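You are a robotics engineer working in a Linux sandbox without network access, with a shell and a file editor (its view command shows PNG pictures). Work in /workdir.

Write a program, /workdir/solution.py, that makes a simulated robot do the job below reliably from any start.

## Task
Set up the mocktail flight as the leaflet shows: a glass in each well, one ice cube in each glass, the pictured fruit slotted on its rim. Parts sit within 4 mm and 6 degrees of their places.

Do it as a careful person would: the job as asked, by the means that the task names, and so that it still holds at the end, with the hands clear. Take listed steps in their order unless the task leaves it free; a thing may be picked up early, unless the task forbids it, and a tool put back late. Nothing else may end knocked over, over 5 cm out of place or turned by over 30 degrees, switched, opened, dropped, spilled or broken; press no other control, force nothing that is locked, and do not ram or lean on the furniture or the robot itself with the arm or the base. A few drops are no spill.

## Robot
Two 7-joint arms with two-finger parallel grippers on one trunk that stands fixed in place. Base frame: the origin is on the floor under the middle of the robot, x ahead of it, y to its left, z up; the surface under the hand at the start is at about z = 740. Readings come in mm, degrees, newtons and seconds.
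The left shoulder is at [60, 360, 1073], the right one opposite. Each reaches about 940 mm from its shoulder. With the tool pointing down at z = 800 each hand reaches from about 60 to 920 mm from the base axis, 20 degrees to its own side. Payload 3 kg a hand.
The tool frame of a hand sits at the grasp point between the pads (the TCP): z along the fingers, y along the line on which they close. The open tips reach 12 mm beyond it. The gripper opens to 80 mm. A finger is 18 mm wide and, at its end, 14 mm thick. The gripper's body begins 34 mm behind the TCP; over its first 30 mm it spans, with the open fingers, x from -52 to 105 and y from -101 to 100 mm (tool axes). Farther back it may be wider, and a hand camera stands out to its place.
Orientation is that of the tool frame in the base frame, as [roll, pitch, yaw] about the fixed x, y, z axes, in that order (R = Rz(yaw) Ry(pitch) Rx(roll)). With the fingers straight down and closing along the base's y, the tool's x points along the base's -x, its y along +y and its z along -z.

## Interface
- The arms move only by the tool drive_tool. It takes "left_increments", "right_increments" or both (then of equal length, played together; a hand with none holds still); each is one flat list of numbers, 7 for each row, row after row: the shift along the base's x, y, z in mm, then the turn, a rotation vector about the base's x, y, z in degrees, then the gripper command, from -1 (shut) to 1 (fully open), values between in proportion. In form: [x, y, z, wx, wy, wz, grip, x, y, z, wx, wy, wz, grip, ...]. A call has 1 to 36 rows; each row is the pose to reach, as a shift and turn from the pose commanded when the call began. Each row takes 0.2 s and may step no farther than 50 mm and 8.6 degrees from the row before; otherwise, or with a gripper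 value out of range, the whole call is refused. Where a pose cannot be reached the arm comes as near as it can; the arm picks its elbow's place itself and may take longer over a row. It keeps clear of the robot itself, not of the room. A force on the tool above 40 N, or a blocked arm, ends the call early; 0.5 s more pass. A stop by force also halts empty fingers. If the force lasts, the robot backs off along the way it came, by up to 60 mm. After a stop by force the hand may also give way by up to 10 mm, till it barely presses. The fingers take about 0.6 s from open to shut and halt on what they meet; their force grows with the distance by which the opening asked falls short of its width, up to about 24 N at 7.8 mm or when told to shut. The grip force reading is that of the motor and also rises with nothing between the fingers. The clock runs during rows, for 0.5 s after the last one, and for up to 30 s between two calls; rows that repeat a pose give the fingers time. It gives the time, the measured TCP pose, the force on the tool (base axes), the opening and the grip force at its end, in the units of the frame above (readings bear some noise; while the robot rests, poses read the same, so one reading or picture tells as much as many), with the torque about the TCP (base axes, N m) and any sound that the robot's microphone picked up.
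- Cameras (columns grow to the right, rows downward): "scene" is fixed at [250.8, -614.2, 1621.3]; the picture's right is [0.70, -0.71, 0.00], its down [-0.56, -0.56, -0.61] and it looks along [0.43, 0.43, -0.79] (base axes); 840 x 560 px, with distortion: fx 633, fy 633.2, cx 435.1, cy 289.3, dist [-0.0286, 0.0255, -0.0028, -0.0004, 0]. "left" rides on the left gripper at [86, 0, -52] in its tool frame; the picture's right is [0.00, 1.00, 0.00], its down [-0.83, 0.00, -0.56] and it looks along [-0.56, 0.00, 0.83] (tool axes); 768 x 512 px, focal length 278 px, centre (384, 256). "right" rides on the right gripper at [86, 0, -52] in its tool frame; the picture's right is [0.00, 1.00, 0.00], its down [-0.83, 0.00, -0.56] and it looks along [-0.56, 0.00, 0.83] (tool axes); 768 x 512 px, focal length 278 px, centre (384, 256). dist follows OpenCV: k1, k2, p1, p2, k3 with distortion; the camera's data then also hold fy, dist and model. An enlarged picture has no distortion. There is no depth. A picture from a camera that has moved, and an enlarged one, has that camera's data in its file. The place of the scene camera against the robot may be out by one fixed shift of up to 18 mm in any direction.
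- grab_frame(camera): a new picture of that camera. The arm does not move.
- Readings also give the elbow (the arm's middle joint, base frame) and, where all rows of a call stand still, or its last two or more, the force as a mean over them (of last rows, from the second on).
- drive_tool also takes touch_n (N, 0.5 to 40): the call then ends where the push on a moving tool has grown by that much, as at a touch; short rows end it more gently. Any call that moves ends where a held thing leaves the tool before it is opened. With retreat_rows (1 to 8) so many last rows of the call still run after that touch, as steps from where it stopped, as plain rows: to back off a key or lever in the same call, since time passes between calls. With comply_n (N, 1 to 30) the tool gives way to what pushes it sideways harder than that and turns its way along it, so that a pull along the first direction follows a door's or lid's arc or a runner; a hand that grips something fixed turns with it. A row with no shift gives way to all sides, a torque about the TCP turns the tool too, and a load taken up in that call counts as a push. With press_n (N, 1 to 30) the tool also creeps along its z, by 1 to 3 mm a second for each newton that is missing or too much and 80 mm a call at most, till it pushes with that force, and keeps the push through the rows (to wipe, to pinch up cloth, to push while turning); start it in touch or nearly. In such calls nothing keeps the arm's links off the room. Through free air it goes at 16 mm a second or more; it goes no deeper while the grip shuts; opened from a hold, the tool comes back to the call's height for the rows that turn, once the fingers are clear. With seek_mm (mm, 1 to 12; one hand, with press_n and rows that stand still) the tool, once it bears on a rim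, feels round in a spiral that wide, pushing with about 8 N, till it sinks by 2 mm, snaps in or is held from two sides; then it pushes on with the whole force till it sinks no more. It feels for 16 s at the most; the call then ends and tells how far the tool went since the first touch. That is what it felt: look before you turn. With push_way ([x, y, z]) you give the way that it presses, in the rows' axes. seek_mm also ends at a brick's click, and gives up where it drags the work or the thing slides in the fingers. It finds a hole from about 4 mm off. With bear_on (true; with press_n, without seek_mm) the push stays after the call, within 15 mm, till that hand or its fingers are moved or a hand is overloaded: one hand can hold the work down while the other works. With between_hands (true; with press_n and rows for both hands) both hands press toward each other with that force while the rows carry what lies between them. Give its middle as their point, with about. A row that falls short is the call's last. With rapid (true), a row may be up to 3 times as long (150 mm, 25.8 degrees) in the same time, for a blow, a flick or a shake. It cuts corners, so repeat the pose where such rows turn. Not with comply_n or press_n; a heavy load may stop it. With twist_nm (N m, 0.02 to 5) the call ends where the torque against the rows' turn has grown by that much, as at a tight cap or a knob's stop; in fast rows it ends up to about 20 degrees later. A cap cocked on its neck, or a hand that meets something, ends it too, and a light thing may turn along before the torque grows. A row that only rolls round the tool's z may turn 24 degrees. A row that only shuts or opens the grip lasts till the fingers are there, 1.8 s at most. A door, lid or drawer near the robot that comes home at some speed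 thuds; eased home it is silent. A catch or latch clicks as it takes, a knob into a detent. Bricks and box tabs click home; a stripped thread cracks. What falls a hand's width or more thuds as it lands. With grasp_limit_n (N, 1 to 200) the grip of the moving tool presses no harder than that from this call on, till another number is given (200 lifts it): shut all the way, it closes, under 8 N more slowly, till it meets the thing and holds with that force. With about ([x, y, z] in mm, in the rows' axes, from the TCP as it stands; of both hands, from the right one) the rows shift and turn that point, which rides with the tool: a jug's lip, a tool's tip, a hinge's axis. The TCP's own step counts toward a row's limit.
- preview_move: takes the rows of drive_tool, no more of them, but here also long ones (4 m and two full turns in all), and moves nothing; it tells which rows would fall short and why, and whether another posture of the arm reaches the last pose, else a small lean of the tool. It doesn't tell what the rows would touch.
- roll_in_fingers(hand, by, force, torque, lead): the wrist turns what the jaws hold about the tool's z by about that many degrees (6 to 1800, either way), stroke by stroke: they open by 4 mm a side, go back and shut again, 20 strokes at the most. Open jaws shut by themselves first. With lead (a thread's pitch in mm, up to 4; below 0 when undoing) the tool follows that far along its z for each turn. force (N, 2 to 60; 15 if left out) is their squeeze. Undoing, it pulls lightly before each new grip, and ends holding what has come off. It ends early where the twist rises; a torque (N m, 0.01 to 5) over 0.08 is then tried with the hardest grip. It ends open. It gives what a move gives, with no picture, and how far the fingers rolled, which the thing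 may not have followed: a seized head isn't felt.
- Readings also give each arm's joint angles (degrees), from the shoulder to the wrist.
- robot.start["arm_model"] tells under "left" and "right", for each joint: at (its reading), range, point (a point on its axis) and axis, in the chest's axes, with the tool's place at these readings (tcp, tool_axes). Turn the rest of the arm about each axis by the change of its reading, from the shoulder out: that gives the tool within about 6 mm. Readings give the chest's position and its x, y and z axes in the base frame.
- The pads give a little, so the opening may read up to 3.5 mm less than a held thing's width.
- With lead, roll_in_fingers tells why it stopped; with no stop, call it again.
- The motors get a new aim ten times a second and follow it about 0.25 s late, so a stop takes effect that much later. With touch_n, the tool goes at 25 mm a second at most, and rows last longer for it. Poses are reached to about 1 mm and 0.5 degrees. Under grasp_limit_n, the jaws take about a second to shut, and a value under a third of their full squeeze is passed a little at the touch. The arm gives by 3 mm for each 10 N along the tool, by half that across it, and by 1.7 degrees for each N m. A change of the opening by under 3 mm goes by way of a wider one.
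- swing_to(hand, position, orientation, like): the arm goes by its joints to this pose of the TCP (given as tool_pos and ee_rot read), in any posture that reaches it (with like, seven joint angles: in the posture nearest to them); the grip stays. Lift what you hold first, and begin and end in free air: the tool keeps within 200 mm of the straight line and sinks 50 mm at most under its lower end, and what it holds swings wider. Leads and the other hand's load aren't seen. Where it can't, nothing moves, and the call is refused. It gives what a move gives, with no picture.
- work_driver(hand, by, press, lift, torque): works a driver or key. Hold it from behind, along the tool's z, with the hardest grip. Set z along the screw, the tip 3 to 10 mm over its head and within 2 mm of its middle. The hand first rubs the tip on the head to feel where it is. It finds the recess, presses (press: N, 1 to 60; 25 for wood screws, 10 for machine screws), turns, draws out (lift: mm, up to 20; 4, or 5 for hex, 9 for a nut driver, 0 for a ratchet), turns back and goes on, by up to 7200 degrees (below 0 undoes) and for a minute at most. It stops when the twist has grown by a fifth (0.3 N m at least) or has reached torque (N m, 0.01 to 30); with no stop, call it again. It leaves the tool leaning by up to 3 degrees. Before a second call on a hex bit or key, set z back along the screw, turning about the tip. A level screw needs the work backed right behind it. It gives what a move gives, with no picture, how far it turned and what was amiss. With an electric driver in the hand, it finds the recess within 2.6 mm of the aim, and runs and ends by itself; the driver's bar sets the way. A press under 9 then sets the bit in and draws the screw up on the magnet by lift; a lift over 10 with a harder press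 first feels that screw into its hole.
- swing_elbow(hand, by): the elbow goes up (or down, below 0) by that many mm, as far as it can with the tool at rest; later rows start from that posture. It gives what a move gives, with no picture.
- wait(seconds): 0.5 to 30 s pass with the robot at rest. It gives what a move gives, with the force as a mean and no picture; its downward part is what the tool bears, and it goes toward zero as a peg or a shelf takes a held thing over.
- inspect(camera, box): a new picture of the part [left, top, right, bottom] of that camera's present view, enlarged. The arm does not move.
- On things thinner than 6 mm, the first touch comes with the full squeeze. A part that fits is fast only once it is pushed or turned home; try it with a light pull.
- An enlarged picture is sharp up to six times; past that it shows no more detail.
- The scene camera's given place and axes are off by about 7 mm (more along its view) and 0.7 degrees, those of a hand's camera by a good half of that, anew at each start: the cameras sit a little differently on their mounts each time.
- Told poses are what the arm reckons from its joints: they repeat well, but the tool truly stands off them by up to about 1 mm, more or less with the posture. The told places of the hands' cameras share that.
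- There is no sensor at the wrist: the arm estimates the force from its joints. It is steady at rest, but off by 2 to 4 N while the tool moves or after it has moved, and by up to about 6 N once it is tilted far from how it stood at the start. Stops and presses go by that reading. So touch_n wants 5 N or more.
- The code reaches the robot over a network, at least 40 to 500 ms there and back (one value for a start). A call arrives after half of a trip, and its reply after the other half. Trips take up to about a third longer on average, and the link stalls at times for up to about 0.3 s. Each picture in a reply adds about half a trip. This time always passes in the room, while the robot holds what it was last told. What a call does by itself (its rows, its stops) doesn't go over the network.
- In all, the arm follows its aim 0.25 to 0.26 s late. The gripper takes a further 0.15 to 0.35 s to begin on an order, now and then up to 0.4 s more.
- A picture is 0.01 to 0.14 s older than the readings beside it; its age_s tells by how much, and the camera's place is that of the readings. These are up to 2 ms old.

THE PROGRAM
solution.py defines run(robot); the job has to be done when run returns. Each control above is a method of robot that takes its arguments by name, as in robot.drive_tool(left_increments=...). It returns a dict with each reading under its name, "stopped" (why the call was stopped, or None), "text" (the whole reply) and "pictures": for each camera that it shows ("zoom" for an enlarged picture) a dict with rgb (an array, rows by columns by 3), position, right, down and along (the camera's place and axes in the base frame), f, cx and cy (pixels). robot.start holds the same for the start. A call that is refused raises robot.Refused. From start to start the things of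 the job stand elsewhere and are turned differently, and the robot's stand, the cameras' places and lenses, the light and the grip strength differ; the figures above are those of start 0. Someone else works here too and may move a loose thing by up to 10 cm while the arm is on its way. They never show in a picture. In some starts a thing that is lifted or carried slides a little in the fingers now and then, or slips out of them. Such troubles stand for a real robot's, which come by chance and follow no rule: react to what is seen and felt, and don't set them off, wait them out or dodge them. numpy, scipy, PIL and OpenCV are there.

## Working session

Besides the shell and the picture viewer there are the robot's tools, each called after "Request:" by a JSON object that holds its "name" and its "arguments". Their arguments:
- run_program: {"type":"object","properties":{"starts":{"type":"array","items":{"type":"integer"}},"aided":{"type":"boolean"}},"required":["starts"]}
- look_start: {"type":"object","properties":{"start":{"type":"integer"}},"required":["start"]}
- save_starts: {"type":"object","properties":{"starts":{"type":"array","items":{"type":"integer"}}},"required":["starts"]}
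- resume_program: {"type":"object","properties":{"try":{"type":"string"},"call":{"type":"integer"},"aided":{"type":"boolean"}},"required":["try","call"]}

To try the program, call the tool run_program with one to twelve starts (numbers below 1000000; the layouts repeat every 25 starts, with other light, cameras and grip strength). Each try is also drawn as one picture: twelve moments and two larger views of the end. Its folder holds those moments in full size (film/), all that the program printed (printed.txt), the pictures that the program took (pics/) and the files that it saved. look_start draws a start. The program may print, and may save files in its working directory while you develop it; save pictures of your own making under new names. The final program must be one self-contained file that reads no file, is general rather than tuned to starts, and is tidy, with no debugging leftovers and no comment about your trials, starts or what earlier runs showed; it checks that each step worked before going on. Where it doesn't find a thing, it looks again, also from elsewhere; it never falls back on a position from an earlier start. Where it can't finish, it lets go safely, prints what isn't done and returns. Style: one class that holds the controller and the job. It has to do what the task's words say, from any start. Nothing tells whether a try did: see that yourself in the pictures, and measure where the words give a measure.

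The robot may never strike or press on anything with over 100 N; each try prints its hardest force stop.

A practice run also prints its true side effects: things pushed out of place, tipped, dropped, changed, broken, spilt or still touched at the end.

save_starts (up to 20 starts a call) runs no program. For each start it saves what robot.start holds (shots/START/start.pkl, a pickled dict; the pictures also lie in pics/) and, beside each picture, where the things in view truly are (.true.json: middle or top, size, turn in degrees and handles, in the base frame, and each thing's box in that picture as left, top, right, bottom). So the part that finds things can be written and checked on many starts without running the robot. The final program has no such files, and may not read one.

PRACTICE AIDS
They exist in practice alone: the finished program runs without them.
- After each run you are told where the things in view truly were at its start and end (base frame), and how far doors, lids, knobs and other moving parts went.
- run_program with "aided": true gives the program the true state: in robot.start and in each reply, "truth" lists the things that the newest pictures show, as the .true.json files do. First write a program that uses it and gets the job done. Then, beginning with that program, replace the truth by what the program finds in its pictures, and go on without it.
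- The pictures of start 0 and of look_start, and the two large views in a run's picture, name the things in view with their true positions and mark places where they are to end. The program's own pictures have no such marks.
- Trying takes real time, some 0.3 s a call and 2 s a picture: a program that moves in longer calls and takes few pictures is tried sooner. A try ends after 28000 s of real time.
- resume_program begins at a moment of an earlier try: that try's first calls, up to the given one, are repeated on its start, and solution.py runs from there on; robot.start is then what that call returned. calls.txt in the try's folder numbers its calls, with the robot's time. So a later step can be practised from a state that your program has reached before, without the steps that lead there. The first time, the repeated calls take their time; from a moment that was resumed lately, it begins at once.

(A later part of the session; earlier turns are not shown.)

Request:
{"name": "run_program", "arguments": {"starts": [80,83,86,88,100,103,104,106,109,110,112,114]}}

```text
start 80: the program ran to its end; ended at 905 s after 476 calls; force stops 0; side effects: none; picture: runs/027_start80/film.png
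truly, at the start (base frame, mm): flight board middle [800.0, -13.0, 750.0], turned -90.0 degrees; tasting glass middle [756.0, 378.0, 777.0], turned -64.0 degrees; small ice cube middle [569.0, -509.0, 750.0], turned -53.0 degrees; lime wheel middle [692.0, -124.0, 785.0], turned -91.0 degrees; tasting glass middle [647.0, 391.0, 777.0], turned -66.0 degrees; small ice cube middle [599.0, -579.0, 750.0], turned -62.0 degrees; watermelon wedge middle [620.0, -122.0, 782.0], turned -91.0 degrees; tasting glass middle [641.0, 475.0, 777.0], turned -174.0 degrees; small ice cube middle [793.0, -430.0, 750.0], turned -137.0 degrees; lemon wheel middle [689.0, -294.0, 785.0], turned -91.0 degrees; tasting glass middle [592.0, 216.0, 777.0], turned -37.0 degrees; small ice cube middle [547.0, -353.0, 750.0], turned 132.0 degrees; kiwi slice middle [618.0, -207.0, 785.0], turned -91.0 degrees; tasting glass middle [663.0, -40.0, 777.0], turned 175.0 degrees; small ice cube middle [934.0, -395.0, 750.0], turned 156.0 degrees; orange wheel middle [617.0, -292.0, 785.0], turned -91.0 degrees
truly, at the end (base frame, mm): flight board middle [800.0, -13.0, 750.0], turned -90.0 degrees; tasting glass middle [819.0, 169.0, 789.0], turned -82.0 degrees; lime wheel middle [821.0, 145.0, 824.0], turned -90.0 degrees; tasting glass middle [819.0, 82.0, 789.0], turned -111.0 degrees; watermelon wedge middle [820.0, 57.0, 821.0], turned -90.0 degrees; tasting glass middle [818.0, -6.0, 789.0], turned 151.0 degrees; lemon wheel middle [820.0, -30.0, 824.0], turned -89.0 degrees; tasting glass middle [818.0, -94.0, 789.0], turned -62.0 degrees; small ice cube middle [818.0, -183.0, 773.0], turned 180.0 degrees; kiwi slice middle [818.0, -118.0, 824.0], turned -89.0 degrees; tasting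 glass middle [819.0, -270.0, 789.0], turned 157.0 degrees; small ice cube middle [819.0, -270.0, 773.0], turned 180.0 degrees; orange wheel middle [819.0, -207.0, 824.0], turned -91.0 degrees; tasting glass middle [818.0, -184.0, 789.0], turned 74.0 degrees; pineapple wedge middle [819.0, -294.0, 821.0], turned -90.0 degrees; ice plate middle [658.0, -413.0, 746.0], turned -3.0 degrees
The flight is set up.

start 83: the program ran to its end; ended at 1237 s after 624 calls; force stops 0; side effects: none; picture: runs/027_start83/film.png
truly, at the start (base frame, mm): flight board middle [841.0, -23.0, 750.0], turned 101.0 degrees; tasting glass middle [663.0, 32.0, 777.0], turned -113.0 degrees; small ice cube middle [540.0, -462.0, 750.0], turned 20.0 degrees; lime wheel middle [660.0, -188.0, 785.0], turned -94.0 degrees; tasting glass middle [560.0, 181.0, 777.0], turned 177.0 degrees; small ice cube middle [796.0, -414.0, 750.0], turned -143.0 degrees; watermelon wedge middle [589.0, -183.0, 782.0], turned -94.0 degrees; tasting glass middle [665.0, 273.0, 777.0], turned 10.0 degrees; small ice cube middle [679.0, -544.0, 754.0], turned 53.0 degrees; lemon wheel middle [649.0, -357.0, 785.0], turned -94.0 degrees; tasting glass middle [601.0, -67.0, 777.0], turned 96.0 degrees; small ice cube middle [778.0, -502.0, 750.0], turned -42.0 degrees; kiwi slice middle [583.0, -268.0, 785.0], turned -94.0 degrees; tasting glass middle [663.0, 136.0, 777.0], turned 155.0 degrees; small ice cube middle [523.0, -308.0, 750.0], turned 92.0 degrees; orange wheel middle [578.0, -353.0, 785.0], turned -94.0 degrees
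truly, at the end (base frame, mm): flight board middle [841.0, -23.0, 750.0], turned 101.0 degrees; tasting glass middle [857.0, -206.0, 789.0], turned -146.0 degrees; tasting glass middle [771.0, 226.0, 789.0], turned 165.0 degrees; small ice cube middle [788.0, 139.0, 773.0], turned -79.0 degrees; watermelon wedge middle [836.0, -96.0, 821.0], turned -79.0 degrees; tasting glass middle [806.0, 54.0, 789.0], turned -4.0 degrees; lemon wheel middle [819.0, -9.0, 824.0], turned -79.0 degrees; tasting glass middle [823.0, -33.0, 789.0], turned 91.0 degrees; small ice cube middle [805.0, 55.0, 773.0], turned 11.0 degrees; kiwi slice middle [545.0, -219.0, 751.0], turned -62.0 degrees; tasting glass middle [841.0, -120.0, 789.0], turned 130.0 degrees; orange wheel middle [783.0, 163.0, 824.0], turned -79.0 degrees; tasting glass middle [788.0, 139.0, 789.0], turned -155.0 degrees; small ice cube middle [823.0, -33.0, 773.0], turned -169.0 degrees; pineapple wedge middle [655.0, -273.0, 782.0], turned -94.0 degrees; ice plate middle [650.0, -505.0, 746.0], turned 0.0 degrees
glass for well 4: the glass slipped out of the fingers
cube for well 3: the fingers missed the cube
kiwi for well 4: the kiwi slipped out of the fingers
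kiwi for well 4: none is to be seen
kiwi for well 4: none is to be seen
kiwi for well 4: none is to be seen
Traceback (most recent call last):
  File "solution.py", line 1626, in run
    f.build()
    ~~~~~~~^^
  File "solution.py", line 1517, in build
    self.attempt(f"{kind} for well {index + 1}", self.serve, kind, index)
    ~~~~~~~~~~~~^^^^^^^^^^^^^^^^^^^^^^^^^^^^^^^^^^^^^^^^^^^^^^^^^^^^^^^^^
  File "solution.py", line 1411, in attempt
    self.recover()
    ~~~~~~~~~~~~^^
  File "solution.py", line 1616, in recover
    if s.troubles > s.CAP: raise KeyError("too many troubles")
                           ^^^^^^^^^^^^^^^^^^^^^^^^^^^^^^^^^^^
KeyError: 'too many troubles'

start 86: the program ran to its end; ended at 1253 s after 585 calls; force stops 0; side effects: none; picture: runs/027_start86/film.png
truly, at the start (base frame, mm): flight board middle [840.0, -9.0, 750.0], turned -82.0 degrees; tasting glass middle [556.0, 66.0, 777.0], turned 40.0 degrees; small ice cube middle [814.0, -368.0, 750.0], turned -104.0 degrees; lime wheel middle [640.0, -155.0, 785.0], turned -81.0 degrees; tasting glass middle [605.0, -42.0, 777.0], turned -166.0 degrees; small ice cube middle [528.0, -506.0, 750.0], turned -20.0 degrees; watermelon wedge middle [569.0, -167.0, 782.0], turned -81.0 degrees; tasting glass middle [667.0, 231.0, 777.0], turned -72.0 degrees; small ice cube middle [602.0, -413.0, 754.0], turned -100.0 degrees; lemon wheel middle [668.0, -323.0, 785.0], turned -81.0 degrees; tasting glass middle [578.0, 273.0, 777.0], turned 119.0 degrees; small ice cube middle [650.0, -452.0, 754.0], turned -72.0 degrees; kiwi slice middle [583.0, -251.0, 785.0], turned -81.0 degrees; tasting glass middle [669.0, 105.0, 777.0], turned -111.0 degrees; small ice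 cube middle [694.0, -595.0, 750.0], turned 160.0 degrees; orange wheel middle [597.0, -334.0, 785.0], turned -81.0 degrees
truly, at the end (base frame, mm): flight board middle [840.0, -9.0, 750.0], turned -82.0 degrees; tasting glass middle [832.0, 173.0, 789.0], turned -142.0 degrees; small ice cube middle [881.0, -174.0, 773.0], turned -172.0 degrees; tasting glass middle [882.0, -174.0, 789.0], turned -118.0 degrees; small ice cube middle [894.0, -258.0, 773.0], turned -82.0 degrees; tasting glass middle [895.0, -261.0, 789.0], turned -133.0 degrees; orange wheel middle [888.0, -197.0, 824.0], turned -81.0 degrees; pineapple wedge middle [899.0, -285.0, 821.0], turned -82.0 degrees; ice plate middle [650.0, -455.0, 746.0], turned 0.0 degrees; garnish holder middle [618.0, -245.0, 764.0], turned -81.0 degrees
cube for well 6: the cube slipped out of the fingers
The flight is set up.

start 88: the program ran to its end; ended at 951 s after 489 calls; force stops 0; side effects: none; picture: runs/027_start88/film.png
truly, at the start (base frame, mm): flight board middle [869.0, -9.0, 750.0], turned -89.0 degrees; tasting glass middle [742.0, 25.0, 777.0], turned 30.0 degrees; small ice cube middle [563.0, -2.0, 750.0], turned 172.0 degrees; lime wheel middle [690.0, -96.0, 785.0], turned -84.0 degrees; tasting glass middle [590.0, 156.0, 777.0], turned 50.0 degrees; small ice cube middle [883.0, -380.0, 750.0], turned 10.0 degrees; watermelon wedge middle [619.0, -104.0, 782.0], turned -84.0 degrees; tasting glass middle [735.0, 242.0, 777.0], turned -94.0 degrees; small ice cube middle [824.0, -382.0, 750.0], turned -122.0 degrees; lemon wheel middle [708.0, -265.0, 785.0], turned -84.0 degrees; tasting glass middle [613.0, 341.0, 777.0], turned 66.0 degrees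; small ice cube middle [556.0, -201.0, 750.0], turned 87.0 degrees; kiwi slice middle [627.0, -188.0, 785.0], turned -84.0 degrees; tasting glass middle [854.0, 364.0, 777.0], turned 112.0 degrees; small ice cube middle [712.0, -364.0, 754.0], turned -110.0 degrees; orange wheel middle [636.0, -273.0, 785.0], turned -84.0 degrees
truly, at the end (base frame, mm): flight board middle [851.0, -9.0, 750.0], turned -92.0 degrees; tasting glass middle [864.0, -179.0, 789.0], turned 18.0 degrees; small ice cube middle [874.0, 172.0, 773.0], turned 178.0 degrees; lime wheel middle [877.0, 149.0, 824.0], turned -91.0 degrees; tasting glass middle [863.0, -267.0, 789.0], turned 14.0 degrees; small ice cube middle [864.0, -179.0, 773.0], turned -2.0 degrees; watermelon wedge middle [871.0, 62.0, 821.0], turned -92.0 degrees; tasting glass middle [872.0, 85.0, 789.0], turned -94.0 degrees; tasting glass middle [867.0, -91.0, 789.0], turned 5.0 degrees; tasting glass middle [875.0, 173.0, 789.0], turned 104.0 degrees; small ice cube middle [863.0, -267.0, 773.0], turned -91.0 degrees; orange wheel middle [866.0, -203.0, 824.0], turned -92.0 degrees; tasting glass middle [870.0, -4.0, 789.0], turned 155.0 degrees; pineapple wedge middle [862.0, -290.0, 821.0], turned -91.0 degrees; ice plate middle [654.0, -396.0, 746.0], turned -2.0 degrees; garnish holder middle [663.0, -188.0, 764.0], turned -83.0 degrees
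The flight is set up.

start 100: the program ran to its end; ended at 920 s after 407 calls; force stops 0; side effects: taster broken; picture: runs/027_start100/film.png
truly, at the start (base frame, mm): flight board middle [838.0, -40.0, 750.0], turned 82.0 degrees; tasting glass middle [663.0, 301.0, 777.0], turned -66.0 degrees; small ice cube middle [894.0, -488.0, 750.0], turned 145.0 degrees; lime wheel middle [688.0, -123.0, 785.0], turned -94.0 degrees; tasting glass middle [674.0, 108.0, 777.0], turned 98.0 degrees; small ice cube middle [831.0, -488.0, 750.0], turned 46.0 degrees; watermelon wedge middle [616.0, -119.0, 782.0], turned -94.0 degrees; tasting glass middle [570.0, 438.0, 777.0], turned -34.0 degrees; small ice cube middle [544.0, -202.0, 750.0], turned 111.0 degrees; lemon wheel middle [677.0, -293.0, 785.0], turned -94.0 degrees; tasting glass middle [670.0, 210.0, 777.0], turned 64.0 degrees; small ice cube middle [642.0, -416.0, 754.0], turned 94.0 degrees; kiwi slice middle [611.0, -203.0, 785.0], turned -94.0 degrees; tasting glass middle [621.0, 5.0, 777.0], turned -15.0 degrees; small ice cube middle [622.0, -561.0, 750.0], turned -29.0 degrees; orange wheel middle [606.0, -288.0, 785.0], turned -94.0 degrees
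truly, at the end (base frame, mm): flight board middle [838.0, -40.0, 750.0], turned 82.0 degrees; tasting glass middle [829.0, 45.0, 789.0], turned -85.0 degrees; small ice cube middle [845.0, -524.0, 750.0], turned 145.0 degrees; tasting glass middle [805.0, -130.0, 789.0], turned 73.0 degrees; small ice cube middle [831.0, -488.0, 750.0], turned 46.0 degrees; tasting glass middle [841.0, 131.0, 789.0], turned -88.0 degrees; small ice cube middle [840.0, 130.0, 773.0], turned 83.0 degrees; lemon wheel middle [677.0, -293.0, 785.0], turned -94.0 degrees; tasting glass middle [-9572.0, -10764.0, -59995.0], turned -106.0 degrees; small ice cube middle [642.0, -416.0, 754.0], turned 94.0 degrees; kiwi slice middle [611.0, -203.0, 785.0], turned -94.0 degrees; tasting glass middle [794.0, -218.0, 789.0], turned -39.0 degrees; small ice cube middle [622.0, -561.0, 750.0], turned -29.0 degrees; orange wheel middle [606.0, -288.0, 785.0], turned -94.0 degrees; tasting glass middle [817.0, -44.0, 789.0], turned -109.0 degrees; small ice cube middle [529.0, -382.0, 750.0], turned 124.0 degrees
glass for well 3: the glass slipped out of the fingers
glass for well 6: none is to be seen
glass for well 6: none is to be seen
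glass for well 6: none is to be seen
glass for well 6: none is to be seen
cube for well 4: the cube is not where it was
Traceback (most recent call last):
  File "solution.py", line 1626, in run
    f.build()
    ~~~~~~~^^
  File "solution.py", line 1517, in build
    self.attempt(f"{kind} for well {index + 1}", self.serve, kind, index)
    ~~~~~~~~~~~~^^^^^^^^^^^^^^^^^^^^^^^^^^^^^^^^^^^^^^^^^^^^^^^^^^^^^^^^^
  File "solution.py", line 1411, in attempt
    self.recover()
    ~~~~~~~~~~~~^^
  File "solution.py", line 1616, in recover
    if s.troubles > s.CAP: raise KeyError("too many troubles")
                           ^^^^^^^^^^^^^^^^^^^^^^^^^^^^^^^^^^^
KeyError: 'too many troubles'

start 103: the program ran to its end; ended at 1110 s after 624 calls; force stops 0; side effects: none; picture: runs/027_start103/film.png
truly, at the start (base frame, mm): flight board middle [870.0, 144.0, 750.0], turned -83.0 degrees; tasting glass middle [721.0, 409.0, 777.0], turned -91.0 degrees; small ice cube middle [636.0, 70.0, 750.0], turned -92.0 degrees; lime wheel middle [721.0, -5.0, 785.0], turned -90.0 degrees; tasting glass middle [636.0, 403.0, 777.0], turned -72.0 degrees; small ice cube middle [587.0, -373.0, 750.0], turned 19.0 degrees; watermelon wedge middle [649.0, -5.0, 782.0], turned -90.0 degrees; tasting glass middle [614.0, 138.0, 777.0], turned -8.0 degrees; small ice cube middle [593.0, -160.0, 750.0], turned -11.0 degrees; lemon wheel middle [721.0, -175.0, 785.0], turned -90.0 degrees; tasting glass middle [701.0, 314.0, 777.0], turned -18.0 degrees; small ice cube middle [803.0, -234.0, 750.0], turned 66.0 degrees; kiwi slice middle [649.0, -90.0, 785.0], turned -90.0 degrees; tasting glass middle [709.0, 102.0, 777.0], turned 43.0 degrees; small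 ice cube middle [912.0, -258.0, 750.0], turned -11.0 degrees; orange wheel middle [649.0, -175.0, 785.0], turned -90.0 degrees
truly, at the end (base frame, mm): flight board middle [825.0, 144.0, 750.0], turned -81.0 degrees; tasting glass middle [815.0, 329.0, 789.0], turned -98.0 degrees; small ice cube middle [829.0, 241.0, 773.0], turned -81.0 degrees; lime wheel middle [820.0, 305.0, 824.0], turned -81.0 degrees; tasting glass middle [842.0, 154.0, 789.0], turned -90.0 degrees; small ice cube middle [856.0, 68.0, 773.0], turned -171.0 degrees; watermelon wedge middle [832.0, 217.0, 821.0], turned -81.0 degrees; tasting glass middle [884.0, -106.0, 789.0], turned -8.0 degrees; small ice cube middle [815.0, 329.0, 773.0], turned 8.0 degrees; lemon wheel middle [845.0, 130.0, 824.0], turned -81.0 degrees; tasting glass middle [828.0, 241.0, 789.0], turned -24.0 degrees; small ice cube middle [883.0, -104.0, 773.0], turned 98.0 degrees; kiwi slice middle [860.0, 44.0, 824.0], turned -81.0 degrees; tasting glass middle [870.0, -20.0, 789.0], turned 43.0 degrees; small ice cube middle [842.0, 154.0, 773.0], turned 12.0 degrees; orange wheel middle [874.0, -44.0, 824.0], turned -81.0 degrees
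glass for well 6: the glass is not where it was
The flight is set up.

start 104: the program ran to its end; ended at 1131 s after 565 calls; force stops 0; side effects: none; picture: runs/027_start104/film.png
truly, at the start (base frame, mm): flight board middle [866.0, -115.0, 750.0], turned 85.0 degrees; tasting glass middle [662.0, 18.0, 777.0], turned 157.0 degrees; small ice cube middle [618.0, -524.0, 750.0], turned -163.0 degrees; lime wheel middle [700.0, -92.0, 785.0], turned -91.0 degrees; tasting glass middle [697.0, 442.0, 777.0], turned -136.0 degrees; small ice cube middle [559.0, -191.0, 750.0], turned 6.0 degrees; watermelon wedge middle [628.0, -90.0, 782.0], turned -91.0 degrees; tasting glass middle [734.0, 271.0, 777.0], turned 91.0 degrees; small ice cube middle [631.0, -450.0, 754.0], turned -105.0 degrees; lemon wheel middle [695.0, -262.0, 785.0], turned -91.0 degrees; tasting glass middle [579.0, 17.0, 777.0], turned 30.0 degrees; small ice cube middle [596.0, -359.0, 754.0], turned 20.0 degrees; kiwi slice middle [626.0, -175.0, 785.0], turned -91.0 degrees; tasting glass middle [623.0, 337.0, 777.0], turned -160.0 degrees; small ice cube middle [854.0, -545.0, 750.0], turned -24.0 degrees; orange wheel middle [624.0, -260.0, 785.0], turned -91.0 degrees
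truly, at the end (base frame, mm): flight board middle [866.0, -115.0, 750.0], turned 85.0 degrees; tasting glass middle [830.0, -294.0, 789.0], turned 127.0 degrees; lime wheel middle [834.0, -271.0, 824.0], turned -96.0 degrees; tasting glass middle [862.0, 56.0, 789.0], turned -154.0 degrees; small ice cube middle [870.0, 144.0, 773.0], turned -5.0 degrees; watermelon wedge middle [839.0, -182.0, 821.0], turned -95.0 degrees; tasting glass middle [854.0, -31.0, 789.0], turned 55.0 degrees; lemon wheel middle [849.0, -94.0, 824.0], turned -95.0 degrees; tasting glass middle [837.0, -206.0, 789.0], turned 1.0 degrees; small ice cube middle [832.0, -295.0, 773.0], turned 84.0 degrees; kiwi slice middle [857.0, -7.0, 824.0], turned -96.0 degrees; tasting glass middle [871.0, 143.0, 789.0], turned -172.0 degrees; small ice cube middle [863.0, 57.0, 773.0], turned -5.0 degrees; orange wheel middle [865.0, 80.0, 824.0], turned -96.0 degrees; tasting glass middle [846.0, -118.0, 789.0], turned 69.0 degrees; pineapple wedge middle [873.0, 167.0, 821.0], turned -95.0 degrees
glass for well 1: the glass is not where it was
cube for well 3: the cube slipped out of the fingers
The flight is set up.

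start 106: the program ran to its end; ended at 978 s after 535 calls; force stops 0; side effects: none; picture: runs/027_start106/film.png
truly, at the start (base frame, mm): flight board middle [838.0, -46.0, 750.0], turned 91.0 degrees; tasting glass middle [671.0, 318.0, 777.0], turned -100.0 degrees; small ice cube middle [551.0, -138.0, 750.0], turned 32.0 degrees; lime wheel middle [682.0, -106.0, 785.0], turned -89.0 degrees; tasting glass middle [788.0, 334.0, 777.0], turned -139.0 degrees; small ice cube middle [641.0, -468.0, 754.0], turned 41.0 degrees; watermelon wedge middle [610.0, -108.0, 782.0], turned -89.0 degrees; tasting glass middle [573.0, 231.0, 777.0], turned 19.0 degrees; small ice cube middle [745.0, -281.0, 750.0], turned -173.0 degrees; lemon wheel middle [687.0, -276.0, 785.0], turned -89.0 degrees; tasting glass middle [659.0, 78.0, 777.0], turned -27.0 degrees; small ice cube middle [574.0, -397.0, 754.0], turned -34.0 degrees; kiwi slice middle [613.0, -193.0, 785.0], turned -89.0 degrees; tasting glass middle [704.0, -11.0, 777.0], turned -51.0 degrees; small ice cube middle [582.0, -521.0, 750.0], turned -133.0 degrees; orange wheel middle [615.0, -278.0, 785.0], turned -89.0 degrees
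truly, at the end (base frame, mm): flight board middle [838.0, -46.0, 750.0], turned 91.0 degrees; tasting glass middle [816.0, 122.0, 789.0], turned -113.0 degrees; small ice cube middle [816.0, 122.0, 774.0], turned 3.0 degrees; lime wheel middle [822.0, -207.0, 824.0], turned -89.0 degrees; tasting glass middle [817.0, 35.0, 789.0], turned -160.0 degrees; watermelon wedge middle [820.0, -117.0, 821.0], turned -89.0 degrees; tasting glass middle [818.0, -53.0, 789.0], turned -12.0 degrees; lemon wheel middle [818.0, -29.0, 824.0], turned -89.0 degrees; tasting glass middle [823.0, -230.0, 789.0], turned -44.0 degrees; kiwi slice middle [816.0, 59.0, 824.0], turned -89.0 degrees; tasting glass middle [820.0, -141.0, 789.0], turned -64.0 degrees; orange wheel middle [816.0, 146.0, 824.0], turned -90.0 degrees; tasting glass middle [813.0, 211.0, 789.0], turned 65.0 degrees; small ice cube middle [813.0, 211.0, 774.0], turned -83.0 degrees; pineapple wedge middle [814.0, 235.0, 821.0], turned -89.0 degrees; ice plate middle [653.0, -423.0, 746.0], turned 13.0 degrees
cube for well 5: the cube slipped out of the fingers
The flight is set up.

start 109: the program ran to its end; ended at 1072 s after 539 calls; force stops 0; side effects: none; picture: runs/027_start109/film.png
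truly, at the start (base frame, mm): flight board middle [847.0, 96.0, 750.0], turned -81.0 degrees; tasting glass middle [593.0, 166.0, 777.0], turned 73.0 degrees; small ice cube middle [866.0, -518.0, 750.0], turned 142.0 degrees; lime wheel middle [681.0, -119.0, 785.0], turned -92.0 degrees; tasting glass middle [699.0, 267.0, 777.0], turned 5.0 degrees; small ice cube middle [643.0, -539.0, 750.0], turned 44.0 degrees; watermelon wedge middle [609.0, -116.0, 782.0], turned -92.0 degrees; tasting glass middle [654.0, 346.0, 777.0], turned 174.0 degrees; small ice cube middle [540.0, -532.0, 750.0], turned 135.0 degrees; lemon wheel middle [674.0, -289.0, 785.0], turned -92.0 degrees; tasting glass middle [578.0, 77.0, 777.0], turned -93.0 degrees; small ice cube middle [844.0, -336.0, 750.0], turned -2.0 degrees; kiwi slice middle [605.0, -201.0, 785.0], turned -92.0 degrees; tasting glass middle [650.0, -8.0, 777.0], turned -167.0 degrees; small ice cube middle [591.0, -537.0, 750.0], turned -54.0 degrees; orange wheel middle [602.0, -286.0, 785.0], turned -92.0 degrees
truly, at the end (base frame, mm): flight board middle [832.0, 97.0, 750.0], turned -80.0 degrees; tasting glass middle [834.0, 195.0, 789.0], turned 78.0 degrees; lime wheel middle [823.0, 258.0, 824.0], turned -79.0 degrees; tasting glass middle [850.0, 109.0, 789.0], turned -1.0 degrees; watermelon wedge middle [838.0, 172.0, 821.0], turned -80.0 degrees; tasting glass middle [818.0, 281.0, 789.0], turned 168.0 degrees; lemon wheel middle [856.0, 85.0, 824.0], turned -79.0 degrees; tasting glass middle [895.0, -153.0, 789.0], turned -94.0 degrees; small ice cube middle [881.0, -67.0, 773.0], turned 10.0 degrees; kiwi slice middle [869.0, -3.0, 824.0], turned -80.0 degrees; tasting glass middle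 [880.0, -66.0, 789.0], turned -162.0 degrees; orange wheel middle [885.0, -90.0, 824.0], turned -80.0 degrees; tasting glass middle [865.0, 20.0, 789.0], turned -168.0 degrees; small ice cube middle [895.0, -153.0, 773.0], turned -80.0 degrees; pineapple wedge middle [899.0, -177.0, 821.0], turned -80.0 degrees; ice plate middle [650.0, -405.0, 746.0], turned 0.0 degrees
cube for well 3: the cube is not where it was
The flight is set up.

start 110: the program ran to its end; ended at 1103 s after 586 calls; force stops 0; side effects: none; picture: runs/027_start110/film.png
truly, at the start (base frame, mm): flight board middle [894.0, 150.0, 750.0], turned -89.0 degrees; tasting glass middle [665.0, 420.0, 777.0], turned -11.0 degrees; small ice cube middle [667.0, 58.0, 750.0], turned 132.0 degrees; lime wheel middle [721.0, -5.0, 785.0], turned -90.0 degrees; tasting glass middle [763.0, 204.0, 777.0], turned -66.0 degrees; small ice cube middle [594.0, -106.0, 750.0], turned 104.0 degrees; watermelon wedge middle [649.0, -5.0, 782.0], turned -90.0 degrees; tasting glass middle [772.0, 635.0, 777.0], turned -155.0 degrees; small ice cube middle [820.0, -361.0, 750.0], turned 38.0 degrees; lemon wheel middle [721.0, -175.0, 785.0], turned -90.0 degrees; tasting glass middle [749.0, 116.0, 777.0], turned 27.0 degrees; small ice cube middle [652.0, -432.0, 750.0], turned 4.0 degrees; kiwi slice middle [649.0, -90.0, 785.0], turned -90.0 degrees; tasting glass middle [660.0, 122.0, 777.0], turned -85.0 degrees; small ice cube middle [583.0, -322.0, 750.0], turned 169.0 degrees; orange wheel middle [649.0, -175.0, 785.0], turned -90.0 degrees
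truly, at the end (base frame, mm): flight board middle [856.0, 149.0, 750.0], turned -88.0 degrees; tasting glass middle [874.0, 155.0, 789.0], turned -17.0 degrees; small ice cube middle [882.0, -19.0, 773.0], turned -178.0 degrees; lime wheel middle [869.0, 308.0, 824.0], turned -87.0 degrees; tasting glass middle [878.0, 69.0, 789.0], turned -84.0 degrees; watermelon wedge middle [871.0, 221.0, 821.0], turned -87.0 degrees; tasting glass middle [867.0, 332.0, 789.0], turned -178.0 degrees; lemon wheel middle [877.0, 131.0, 824.0], turned -87.0 degrees; tasting glass middle [882.0, -19.0, 789.0], turned 21.0 degrees; kiwi slice middle [879.0, 45.0, 824.0], turned -88.0 degrees; tasting glass middle [886.0, -108.0, 789.0], turned -78.0 degrees; orange wheel middle [884.0, -42.0, 824.0], turned -87.0 degrees; tasting glass middle [870.0, 245.0, 789.0], turned -177.0 degrees; small ice cube middle [886.0, -107.0, 773.0], turned 92.0 degrees; pineapple wedge middle [887.0, -132.0, 821.0], turned -88.0 degrees; ice plate middle [711.0, -320.0, 746.0], turned 4.0 degrees
The flight is set up.

start 112: the program ran to its end; ended at 948 s after 476 calls; force stops 0; side effects: none; picture: runs/027_start112/film.png
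truly, at the start (base frame, mm): flight board middle [846.0, 18.0, 750.0], turned -86.0 degrees; tasting glass middle [689.0, 202.0, 777.0], turned -121.0 degrees; small ice cube middle [546.0, -254.0, 750.0], turned 178.0 degrees; lime wheel middle [684.0, -189.0, 785.0], turned -87.0 degrees; tasting glass middle [561.0, 293.0, 777.0], turned -179.0 degrees; small ice cube middle [895.0, -420.0, 750.0], turned -20.0 degrees; watermelon wedge middle [612.0, -192.0, 782.0], turned -87.0 degrees; tasting glass middle [669.0, 38.0, 777.0], turned -4.0 degrees; small ice cube middle [841.0, -463.0, 750.0], turned 177.0 degrees; lemon wheel middle [692.0, -358.0, 785.0], turned -87.0 degrees; tasting glass middle [643.0, -84.0, 777.0], turned 49.0 degrees; small ice cube middle [635.0, -675.0, 750.0], turned -156.0 degrees; kiwi slice middle [616.0, -277.0, 785.0], turned -87.0 degrees; tasting glass middle [616.0, 115.0, 777.0], turned -92.0 degrees; small ice cube middle [786.0, -590.0, 750.0], turned 119.0 degrees; orange wheel middle [620.0, -362.0, 785.0], turned -87.0 degrees
truly, at the end (base frame, mm): flight board middle [846.0, 18.0, 750.0], turned -86.0 degrees; tasting glass middle [870.0, -62.0, 789.0], turned -127.0 degrees; lime wheel middle [855.0, 178.0, 824.0], turned -86.0 degrees; tasting glass middle [851.0, 202.0, 789.0], turned 145.0 degrees; small ice cube middle [875.0, -149.0, 774.0], turned -82.0 degrees; watermelon wedge middle [860.0, 90.0, 821.0], turned -86.0 degrees; tasting glass middle [877.0, -150.0, 789.0], turned 9.0 degrees; lemon wheel middle [867.0, 3.0, 824.0], turned -87.0 degrees; tasting glass middle [864.0, 27.0, 789.0], turned 73.0 degrees; kiwi slice middle [873.0, -86.0, 824.0], turned -86.0 degrees; tasting glass middle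 [883.0, -238.0, 789.0], turned -127.0 degrees; small ice cube middle [883.0, -239.0, 773.0], turned -176.0 degrees; orange wheel middle [878.0, -174.0, 824.0], turned -86.0 degrees; tasting glass middle [858.0, 115.0, 789.0], turned 38.0 degrees; pineapple wedge middle [885.0, -262.0, 821.0], turned -85.0 degrees; ice plate middle [650.0, -505.0, 746.0], turned 0.0 degrees
glass for well 5: the glass is not where it was
The flight is set up.

start 114: the program ran to its end; ended at 879 s after 463 calls; force stops 0; side effects: none; picture: runs/027_start114/film.png
truly, at the start (base frame, mm): flight board middle [833.0, -67.0, 750.0], turned -90.0 degrees; tasting glass middle [570.0, -27.0, 777.0], turned 110.0 degrees; small ice cube middle [705.0, -515.0, 754.0], turned 60.0 degrees; lime wheel middle [685.0, -177.0, 785.0], turned -92.0 degrees; tasting glass middle [662.0, 201.0, 777.0], turned 104.0 degrees; small ice cube middle [902.0, -493.0, 750.0], turned -134.0 degrees; watermelon wedge middle [613.0, -175.0, 782.0], turned -92.0 degrees; tasting glass middle [683.0, 79.0, 777.0], turned -179.0 degrees; small ice cube middle [529.0, -324.0, 750.0], turned -144.0 degrees; lemon wheel middle [679.0, -347.0, 785.0], turned -92.0 degrees; tasting glass middle [693.0, -55.0, 777.0], turned 57.0 degrees; small ice cube middle [526.0, -540.0, 750.0], turned -172.0 degrees; kiwi slice middle [610.0, -260.0, 785.0], turned -92.0 degrees; tasting glass middle [782.0, 294.0, 777.0], turned 129.0 degrees; small ice cube middle [844.0, -462.0, 750.0], turned -3.0 degrees; orange wheel middle [607.0, -345.0, 785.0], turned -92.0 degrees
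truly, at the end (base frame, mm): flight board middle [833.0, -67.0, 750.0], turned -90.0 degrees; tasting glass middle [850.0, -62.0, 789.0], turned 115.0 degrees; small ice cube middle [851.0, -237.0, 773.0], turned -88.0 degrees; lime wheel middle [851.0, 92.0, 824.0], turned -90.0 degrees; tasting glass middle [852.0, -325.0, 789.0], turned 62.0 degrees; watermelon wedge middle [851.0, 4.0, 821.0], turned -90.0 degrees; tasting glass middle [852.0, -237.0, 789.0], turned 157.0 degrees; small ice cube middle [853.0, -324.0, 773.0], turned 1.0 degrees; lemon wheel middle [852.0, -86.0, 824.0], turned -88.0 degrees; tasting glass middle [852.0, -148.0, 789.0], turned 45.0 degrees; kiwi slice middle [853.0, -172.0, 824.0], turned -89.0 degrees; tasting glass middle [850.0, 28.0, 789.0], turned 116.0 degrees; orange wheel middle [855.0, -261.0, 824.0], turned -90.0 degrees; tasting glass middle [851.0, 116.0, 789.0], turned -31.0 degrees; pineapple wedge middle [852.0, -349.0, 821.0], turned -90.0 degrees; ice plate middle [650.0, -502.0, 746.0], turned 6.0 degrees
The flight is set up.
```

```bash
cd /workdir; ls dev runs | head -80; wc -l dev/p*.py; cat dev/mk.sh
```

```text
dev:
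ba.py
base.py
cg.py
dbg.py
e1.py
e2.py
e3.py
e4.py
ed.py
ev.py
evs.py
fk.py
ld.py
lg.py
mk.sh
mont.py
p0_head.py
p1_move.py
p2_see.py
p3_plan.py
p4_job.py
rs.py
sl.py
sm.py
sv.py
tp.py
tplan.py
truth.py
util.py
x1.py
x2.py
xs.py

runs:
002_start1
003_start0
005_start0
006_start0
007_start0
008_start10
008_start12
008_start13
008_start2
008_start26
008_start3
008_start4
008_start5
008_start6
008_start7
008_start8
008_start9
009_start0
009_start10
009_start4
009_start7
010_start25
010_start29
010_start32
010_start35
011_start28
011_start29
011_start32
011_start35
011_start38
011_start4
012_start26
012_start27
012_start28
012_start29
012_start30
012_start31
012_start33
012_start34
012_start35
012_start36
012_start37
012_start39
013_start37
014_start37
  144 dev/p0_head.py
  141 dev/p1_move.py
  507 dev/p2_see.py
  282 dev/p3_plan.py
  456 dev/p4_job.py
 1530 total
#!/bin/sh
cd /workdir; cat dev/p[0-9]_*.py > solution.py
for f in "$@"; do cat dev/$f.py >> solution.py; done
python3 -m py_compile solution.py && wc -l solution.py
```

```bash
cd /workdir; cat dev/p0_head.py dev/p1_move.py
```

```text
"""Sets up the mocktail flight: glasses into the wells, an ice cube into each, fruit onto the rims.

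Lengths are in mm and angles in degrees, in the base frame. The hands work leaning
forward with their cameras on top, which lets them reach the wells and see straight down.
"""
from itertools import product
from types import SimpleNamespace as Record

import cv2
import numpy as np
from scipy.ndimage import gaussian_filter1d, maximum_filter
from scipy.spatial.transform import Rotation

UP = np.array([0.0, 0.0, 1.0])
SIDE = {"right": -1, "left": 1}

# The arms.
SHOULDER = np.array([60.0, 360.0, 1073.0])
UPPER_ARM, FOREARM, FOREARM_KINK = 326.6, 392.8, 12.1
HAND_LENGTH, WRIST_OFFSET, WRIST_RADIUS, CAMERA_PLACE = 207.0, 88.0, 60.0, np.array([86.0, 0.0, -52.0])
TILTS = (0, 6, 12, 18, 24, 29, 34, 38, 42)
# The hands look from these (x, y, heading and tilt), and wait at the last.
STATIONS = ((770, 420, 14, 34), (760, 120, -8, 34), (650, 140, -10, 20), (590, 260, 0, 6), (680, 460, 18, 18))
# What it costs to set a part down on its way, and to slide a cube first, against tight or strained grips.
RELAY_COST, SLIDE_COST = 4.0, 1.0

# The table and what stands on it. The board's x runs away from its handle, the rack's along its fins.
TABLE, TABLE_HUE = 740.0, (0.85, 1.0, 1.14)
MAP_X, MAP_Y, MAP_CELL = (440, 1120), (-860, 860), 2.0
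BOARD_HALF, HANDLE_HALF, BOARD_TOP = (270.0, 58.0), (37.5, 17.0), TABLE + 20
WELL_PITCH, WELL_Y, WELL_RADIUS, WELL_FLOOR, PICTURE_Y = 88.0, 19.0, 23.1, TABLE + 12, -27.0
RACK_HALF, RACK_TOP, FIN_TOP, FIN_YS, FIN_HALF = (60.0, 120.0), TABLE + 8, TABLE + 48, (85, 0, -85), 55.0
TRAY_HALF, TRAY_FLOOR, TRAY_TOP = (90.0, 62.0), TABLE + 4, TABLE + 14

# The parts. A glass's origin is the middle of its rim, a cube's its middle, and a
# fruit's the end of its slot, with x square to its faces and the slot opening downward.
GLASS_HEIGHT, GLASS_RADIUS, GLASS_DEPTH, RIM_RADII = 75.0, 25.5, 64.0, (23.15, 25.4)
CUBE_HALF, CUBE_ROUNDING = np.array([11.0, 11.0, 10.0]), 3.0
FRUIT_HALF_THICKNESS, FRUIT_SEAT = 4.0, 23.4
FRUITS = {  # in the order of their pictures, from the board's handle on; colours as hue, saturation and value
    "lime": Record(radius=23.0, wedge=False, peel=(105, 0.58, 0.58), flesh=(72, 0.48, 0.55)),
    "watermelon": Record(radius=25.5, wedge=True, peel=(123, 0.36, 0.50), flesh=(3, 0.64, 0.58)),
    "lemon": Record(radius=25.0, wedge=False, peel=(51, 0.80, 0.87), flesh=(50, 0.52, 0.65)),
    "kiwi": Record(radius=22.0, wedge=False, peel=(28, 0.43, 0.55), flesh=(86, 0.63, 0.48)),
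    "orange": Record(radius=28.0, wedge=False, peel=(30, 0.75, 0.92), flesh=(30, 0.70, 0.72)),
    "pineapple": Record(radius=25.5, wedge=True, peel=(39, 0.52, 0.50), flesh=(44, 0.60, 0.64)),
}
KINDS = ("glass", "cube", *FRUITS)
GRIP_FORCE, FRUIT_GRIP_FORCE, FULL_FORCE = {"glass": 12, "cube": 7, "kiwi": 1}, 5, 200
# How far off its place a part may sit and how far turned, and from where on it is set right.
ASKED_FIT, AIMED_FIT, FRUIT_AIMED_FIT = (4.0, 6.0), {"glass": (3.5, 6.0), "cube": (3.4, 4.0)}, (2.7, 3.5)
ROCKING_ANGLES = (9.0, 13.0)  # ice begins to slide in a glass between these
LEAFLET_STEPS = ("glass", "cube", ("lime", "watermelon", "lemon"), ("kiwi", "orange", "pineapple"))

# How the colour changes from outside a curve to inside it.
ANY, LIGHTER, DARKER, WARMER = (0, 0, 0), (0.58, 0.58, 0.58), (-0.58, -0.58, -0.58), (0.7, 0, -0.7)


def turn(vector):
    return Rotation.from_rotvec(vector, degrees=True).as_matrix()


def turn_vector(matrix):
    return Rotation.from_matrix(matrix).as_rotvec(degrees=True)


def yawed(angle):
    return turn(UP * angle)


def yaw_of(rot):
    """Heading of a frame, from its y axis, which stays level when the frame leans forward."""
    return np.degrees(np.arctan2(-rot[0, 1], rot[1, 1]))


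def lean_of(rot):
    return np.degrees(np.arccos(np.clip(rot[2, 2], -1, 1)))


def wrap(angle, period):
    return (angle + period / 2) % period - period / 2


def tool_rot(heading, tilt):
    """Fingers down, leaning toward the heading by tilt, closing on a level line."""
    return yawed(heading) @ turn([0, -tilt, 0]) @ turn([180, 0, 0])


def at_height(point, z):
    return np.array([point[0], point[1], z], float)


def apart(a, b):
    return float(np.hypot(a[0] - b[0], a[1] - b[1]))


def unit(vectors):
    return vectors / (np.linalg.norm(vectors, axis=-1, keepdims=True) + 1e-9)


def lattice(*axes):
    return np.array(list(product(*axes)), float)


def thing_at(kind, pos, yaw=0.0):
    return Record(kind=kind, pos=np.array(pos, float), rot=yawed(yaw), quality=0.0, well=None)


def to_world(frame, points):
    return np.asarray(points, float) @ frame.rot.T + frame.pos


def to_local(frame, points):
    return (np.asarray(points, float) - frame.pos) @ frame.rot


def placed_in(frame, thing):
    return Record(kind=thing.kind, pos=to_world(frame, thing.pos), rot=frame.rot @ thing.rot)


def seen_from(frame, thing):
    return Record(kind=thing.kind, pos=to_local(frame, thing.pos), rot=frame.rot.T @ thing.rot)


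def circle(centre, radius, count=32):
    angles = np.arange(count) * 2 * np.pi / count
    return np.array(centre, float) + radius * np.stack([np.cos(angles), np.sin(angles), 0 * angles], 1)


def curve(corners, tint, spacing=2.5, closed=True):
    """Rows of point, tangent and tint along a polyline that has its inside to the left, as seen."""
    corners = np.asarray(corners, float)
    sides = np.diff(np.vstack([corners, corners[:1]]) if closed else corners, axis=0)
    counts = np.maximum(1, np.round(np.linalg.norm(sides, axis=1) / spacing)).astype(int)
    side = np.repeat(np.arange(len(sides)), counts)
    share = (np.arange(len(side)) - (np.cumsum(counts) - counts)[side] + 0.5) / counts[side]
    return np.hstack([corners[side] + share[:, None] * sides[side], unit(sides)[side], np.tile(tint, (len(side), 1))])


def sample(image, pixels):
    pixels = np.asarray(pixels, np.float32)
    return cv2.remap(image, pixels[..., 0], pixels[..., 1], cv2.INTER_LINEAR, borderMode=cv2.BORDER_REPLICATE)



class FlightBuilder:
    """The controller of the two arms, and the job. A step that doesn't work out raises RuntimeError."""

    def __init__(self, robot):
        self.robot, self.state = robot, robot.start
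        self.aim = {hand: self.tool(hand) for hand in SIDE}
        self.opening = {hand: 80.0 for hand in SIDE}
        self.held = {hand: None for hand in SIDE}  # in the tool's frame
        self.way_back = {}  # where each hand took its load from, and with which grip
        self.mount = {hand: self.mount_of(hand, robot.start["pictures"][hand]) for hand in SIDE}
        self.camera_fix = {hand: np.zeros(6) for hand in SIDE}
        self.body = self.body_points()
        self.board = self.rack = self.tray = self.leaflet = self.table = None
        self.rounds, self.troubled = 0, False
        self.loose = []  # parts that wait
        self.placed, self.sound = set(), set()  # kind and well of the parts that are in place, and seen to sit well
        self.astray = set()  # kinds of which a part was lost on the way

    # ---------------------------------------------------------------- moving

    def tool(self, hand):
        return Record(pos=np.array(self.state[hand + "_tool_pos"], float),
                      rot=Rotation.from_euler("xyz", self.state[hand + "_ee_rot"], degrees=True).as_matrix())

    def mount_of(self, hand, picture):
        axes = np.array([picture["right"], picture["down"], picture["along"]], float)
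        return Record(pos=CAMERA_PLACE, rot=self.tool(hand).rot.T @ axes.T, f=picture["f"],
                      size=np.array(np.shape(picture["rgb"])[1::-1], float))

    @staticmethod
    def winding(hand, rot):
        """The heading, counted so that the wrist can go from any value to any other."""
        return 70 * SIDE[hand] + wrap(yaw_of(rot) + 180 - 70 * SIDE[hand], 360)

    def line(self, hand, start, end, step):
        """One pose for each row on the straight way between two poses."""
        swing = self.winding(hand, end.rot) - self.winding(hand, start.rot)
        rest = turn_vector(yawed(-swing) @ end.rot @ start.rot.T)
        count = 1 + int(max(np.linalg.norm(end.pos - start.pos) / step, np.hypot(swing, np.linalg.norm(rest)) / 4.8))
        return [Record(pos=start.pos + share * (end.pos - start.pos),
                       rot=yawed(share * swing) @ turn(share * rest) @ start.rot)
                for share in np.arange(1, count + 1) / count]

    def drive(self, paths, **options):
        """Plays each hand's poses, and tells whether it got to their end."""
        for first in range(0, max(map(len, paths.values())), 36):
            rows = {}
            for hand, path in paths.items():
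                aim, part = self.aim[hand], path[first:first + 36]
                grip = self.opening[hand] / 40 - 1
                rows[hand + "_increments"] = [float(value) for pose in part for value in
                                              (*(pose.pos - aim.pos), *turn_vector(pose.rot @ aim.rot.T), grip)]
                self.aim[hand] = part[-1]
            self.state = self.robot.drive_tool(**rows, **options)
            arrived = not self.state["stopped"]
            for hand in paths:
                aim, tool = self.aim[hand], self.tool(hand)
                shift, twist = tool.pos - aim.pos, turn_vector(tool.rot @ aim.rot.T)
                arrived &= np.linalg.norm(shift) < 6 and np.linalg.norm(twist) < 4
                self.aim[hand] = Record(pos=aim.pos + 0.3 * shift, rot=turn(0.3 * twist) @ aim.rot) if arrived else tool
            if not arrived:
                for hand in paths:
                    self.check_hold(hand, settle=True)
                return False
        return True

    def holds(self, hand, kind):
        return 0.72 * self.width_of(kind) < self.state[hand + "_grip_width"] < self.width_of(kind) + 1.5

    def check_hold(self, hand, settle=False):
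        """Makes sure that the hand still has its load, after a stop by giving the fingers time to shut."""
        if self.held[hand] and settle:
            state = self.robot.drive_tool(**{hand + "_increments": [0, 0, 0, 0, 0, 0, -1] * 8})
            self.state = {**state, "stopped": self.state["stopped"]}
        if self.held[hand] and not self.holds(hand, self.held[hand].kind):
            kind, self.held[hand] = self.held[hand].kind, None
            self.astray.add(kind)
            raise RuntimeError(f"the {kind} slipped out of the fingers")

    def try_move(self, hand, pos, rot=None, step=30, **options):
        end = Record(pos=np.array(pos, float), rot=self.aim[hand].rot if rot is None else rot)
        return self.drive({hand: self.line(hand, self.aim[hand], end, step)}, **options)

    def move(self, hand, pos, rot=None, step=30, **options):
        if not self.try_move(hand, pos, rot, step, **options):
            raise RuntimeError(f"the {hand} hand did not get there ({self.state['stopped'] or 'out of reach'})")

    def home_in(self, hand, pos, rot, point, heights):
        """Sinks through these heights over a pose, steering by the readings so that a point of the tool keeps over its aim."""
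        self.move(hand, pos + heights[0] * UP, rot, step=5)
        for height in heights[1:]:
            aim, tool = self.aim[hand], self.tool(hand)
            miss = pos + rot @ point - to_world(tool, point)
            self.move(hand, at_height(aim.pos + 0.8 * miss, pos[2] + height), rot, step=1)

    def travel(self, hand, pos, rot):
        """Goes up clear of everything, across, and down to the pose."""
        start, height = self.aim[hand], self.cruise(hand)
        stops = [start, Record(pos=at_height(start.pos, max(height, start.pos[2])), rot=start.rot),
                 Record(pos=at_height(pos, max(height, pos[2])), rot=rot), Record(pos=np.array(pos, float), rot=rot)]
        steps = (18, 30 if self.held[hand] else 45, 22)
        path = [pose for a, b, step in zip(stops, stops[1:], steps) for pose in (*self.line(hand, a, b, step), b)]
        options = {} if self.held[hand] else {"grasp_limit_n": FULL_FORCE}
        if self.drive({hand: path}, **options):
            return
        if self.state["stopped"] or apart(self.aim[hand].pos, pos) > 20 or not self.try_move(hand, pos, rot, step=5):
            raise RuntimeError(f"the {hand} hand did not get there ({self.state['stopped'] or 'out of reach'})")

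    def cruise(self, hand):
        """The height at which the tool and its load pass over all that stands on the table."""
        top = WELL_FLOOR + GLASS_HEIGHT + (25 if any(kind in FRUITS for kind, _ in self.placed) else 0)
        held = self.held[hand]
        hang = -(to_world(held, self.corners(held.kind)) @ self.aim[hand].rot[2]).min() if held else 0
        return top + max(hang, 15) + 14

    def set_opening(self, hand, opening, rows=2, **options):
        self.opening[hand] = min(opening, 80.0)
        self.drive({hand: [self.aim[hand]] * rows}, **options)
        return self.state[hand + "_grip_width"]

    @staticmethod
    def station(hand, x, y, heading, tilt):
        return np.array([x, y * SIDE[hand], TABLE + 230]), tool_rot(heading * SIDE[hand], tilt)

    def swing_home(self, hand):
        """Takes the arm by its joints to its working posture: elbow up, camera on top."""
        pos, rot = self.station(hand, *STATIONS[-1])
        angles = Rotation.from_matrix(rot).as_euler("xyz", degrees=True)
        self.state = self.robot.swing_to(hand=hand, position=pos.tolist(), orientation=angles.tolist(),
                                         like=[-10, 15, 0, 130, 0, 20, -180])
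        self.aim[hand] = self.tool(hand)

    def park(self, hand):
        pos, rot = self.station(hand, *STATIONS[-1])
        if np.linalg.norm(self.aim[hand].pos - pos) > 10:
            self.travel(hand, pos, rot)

    def make_way_for(self, hand):
        self.park("left" if hand == "right" else "right")
```

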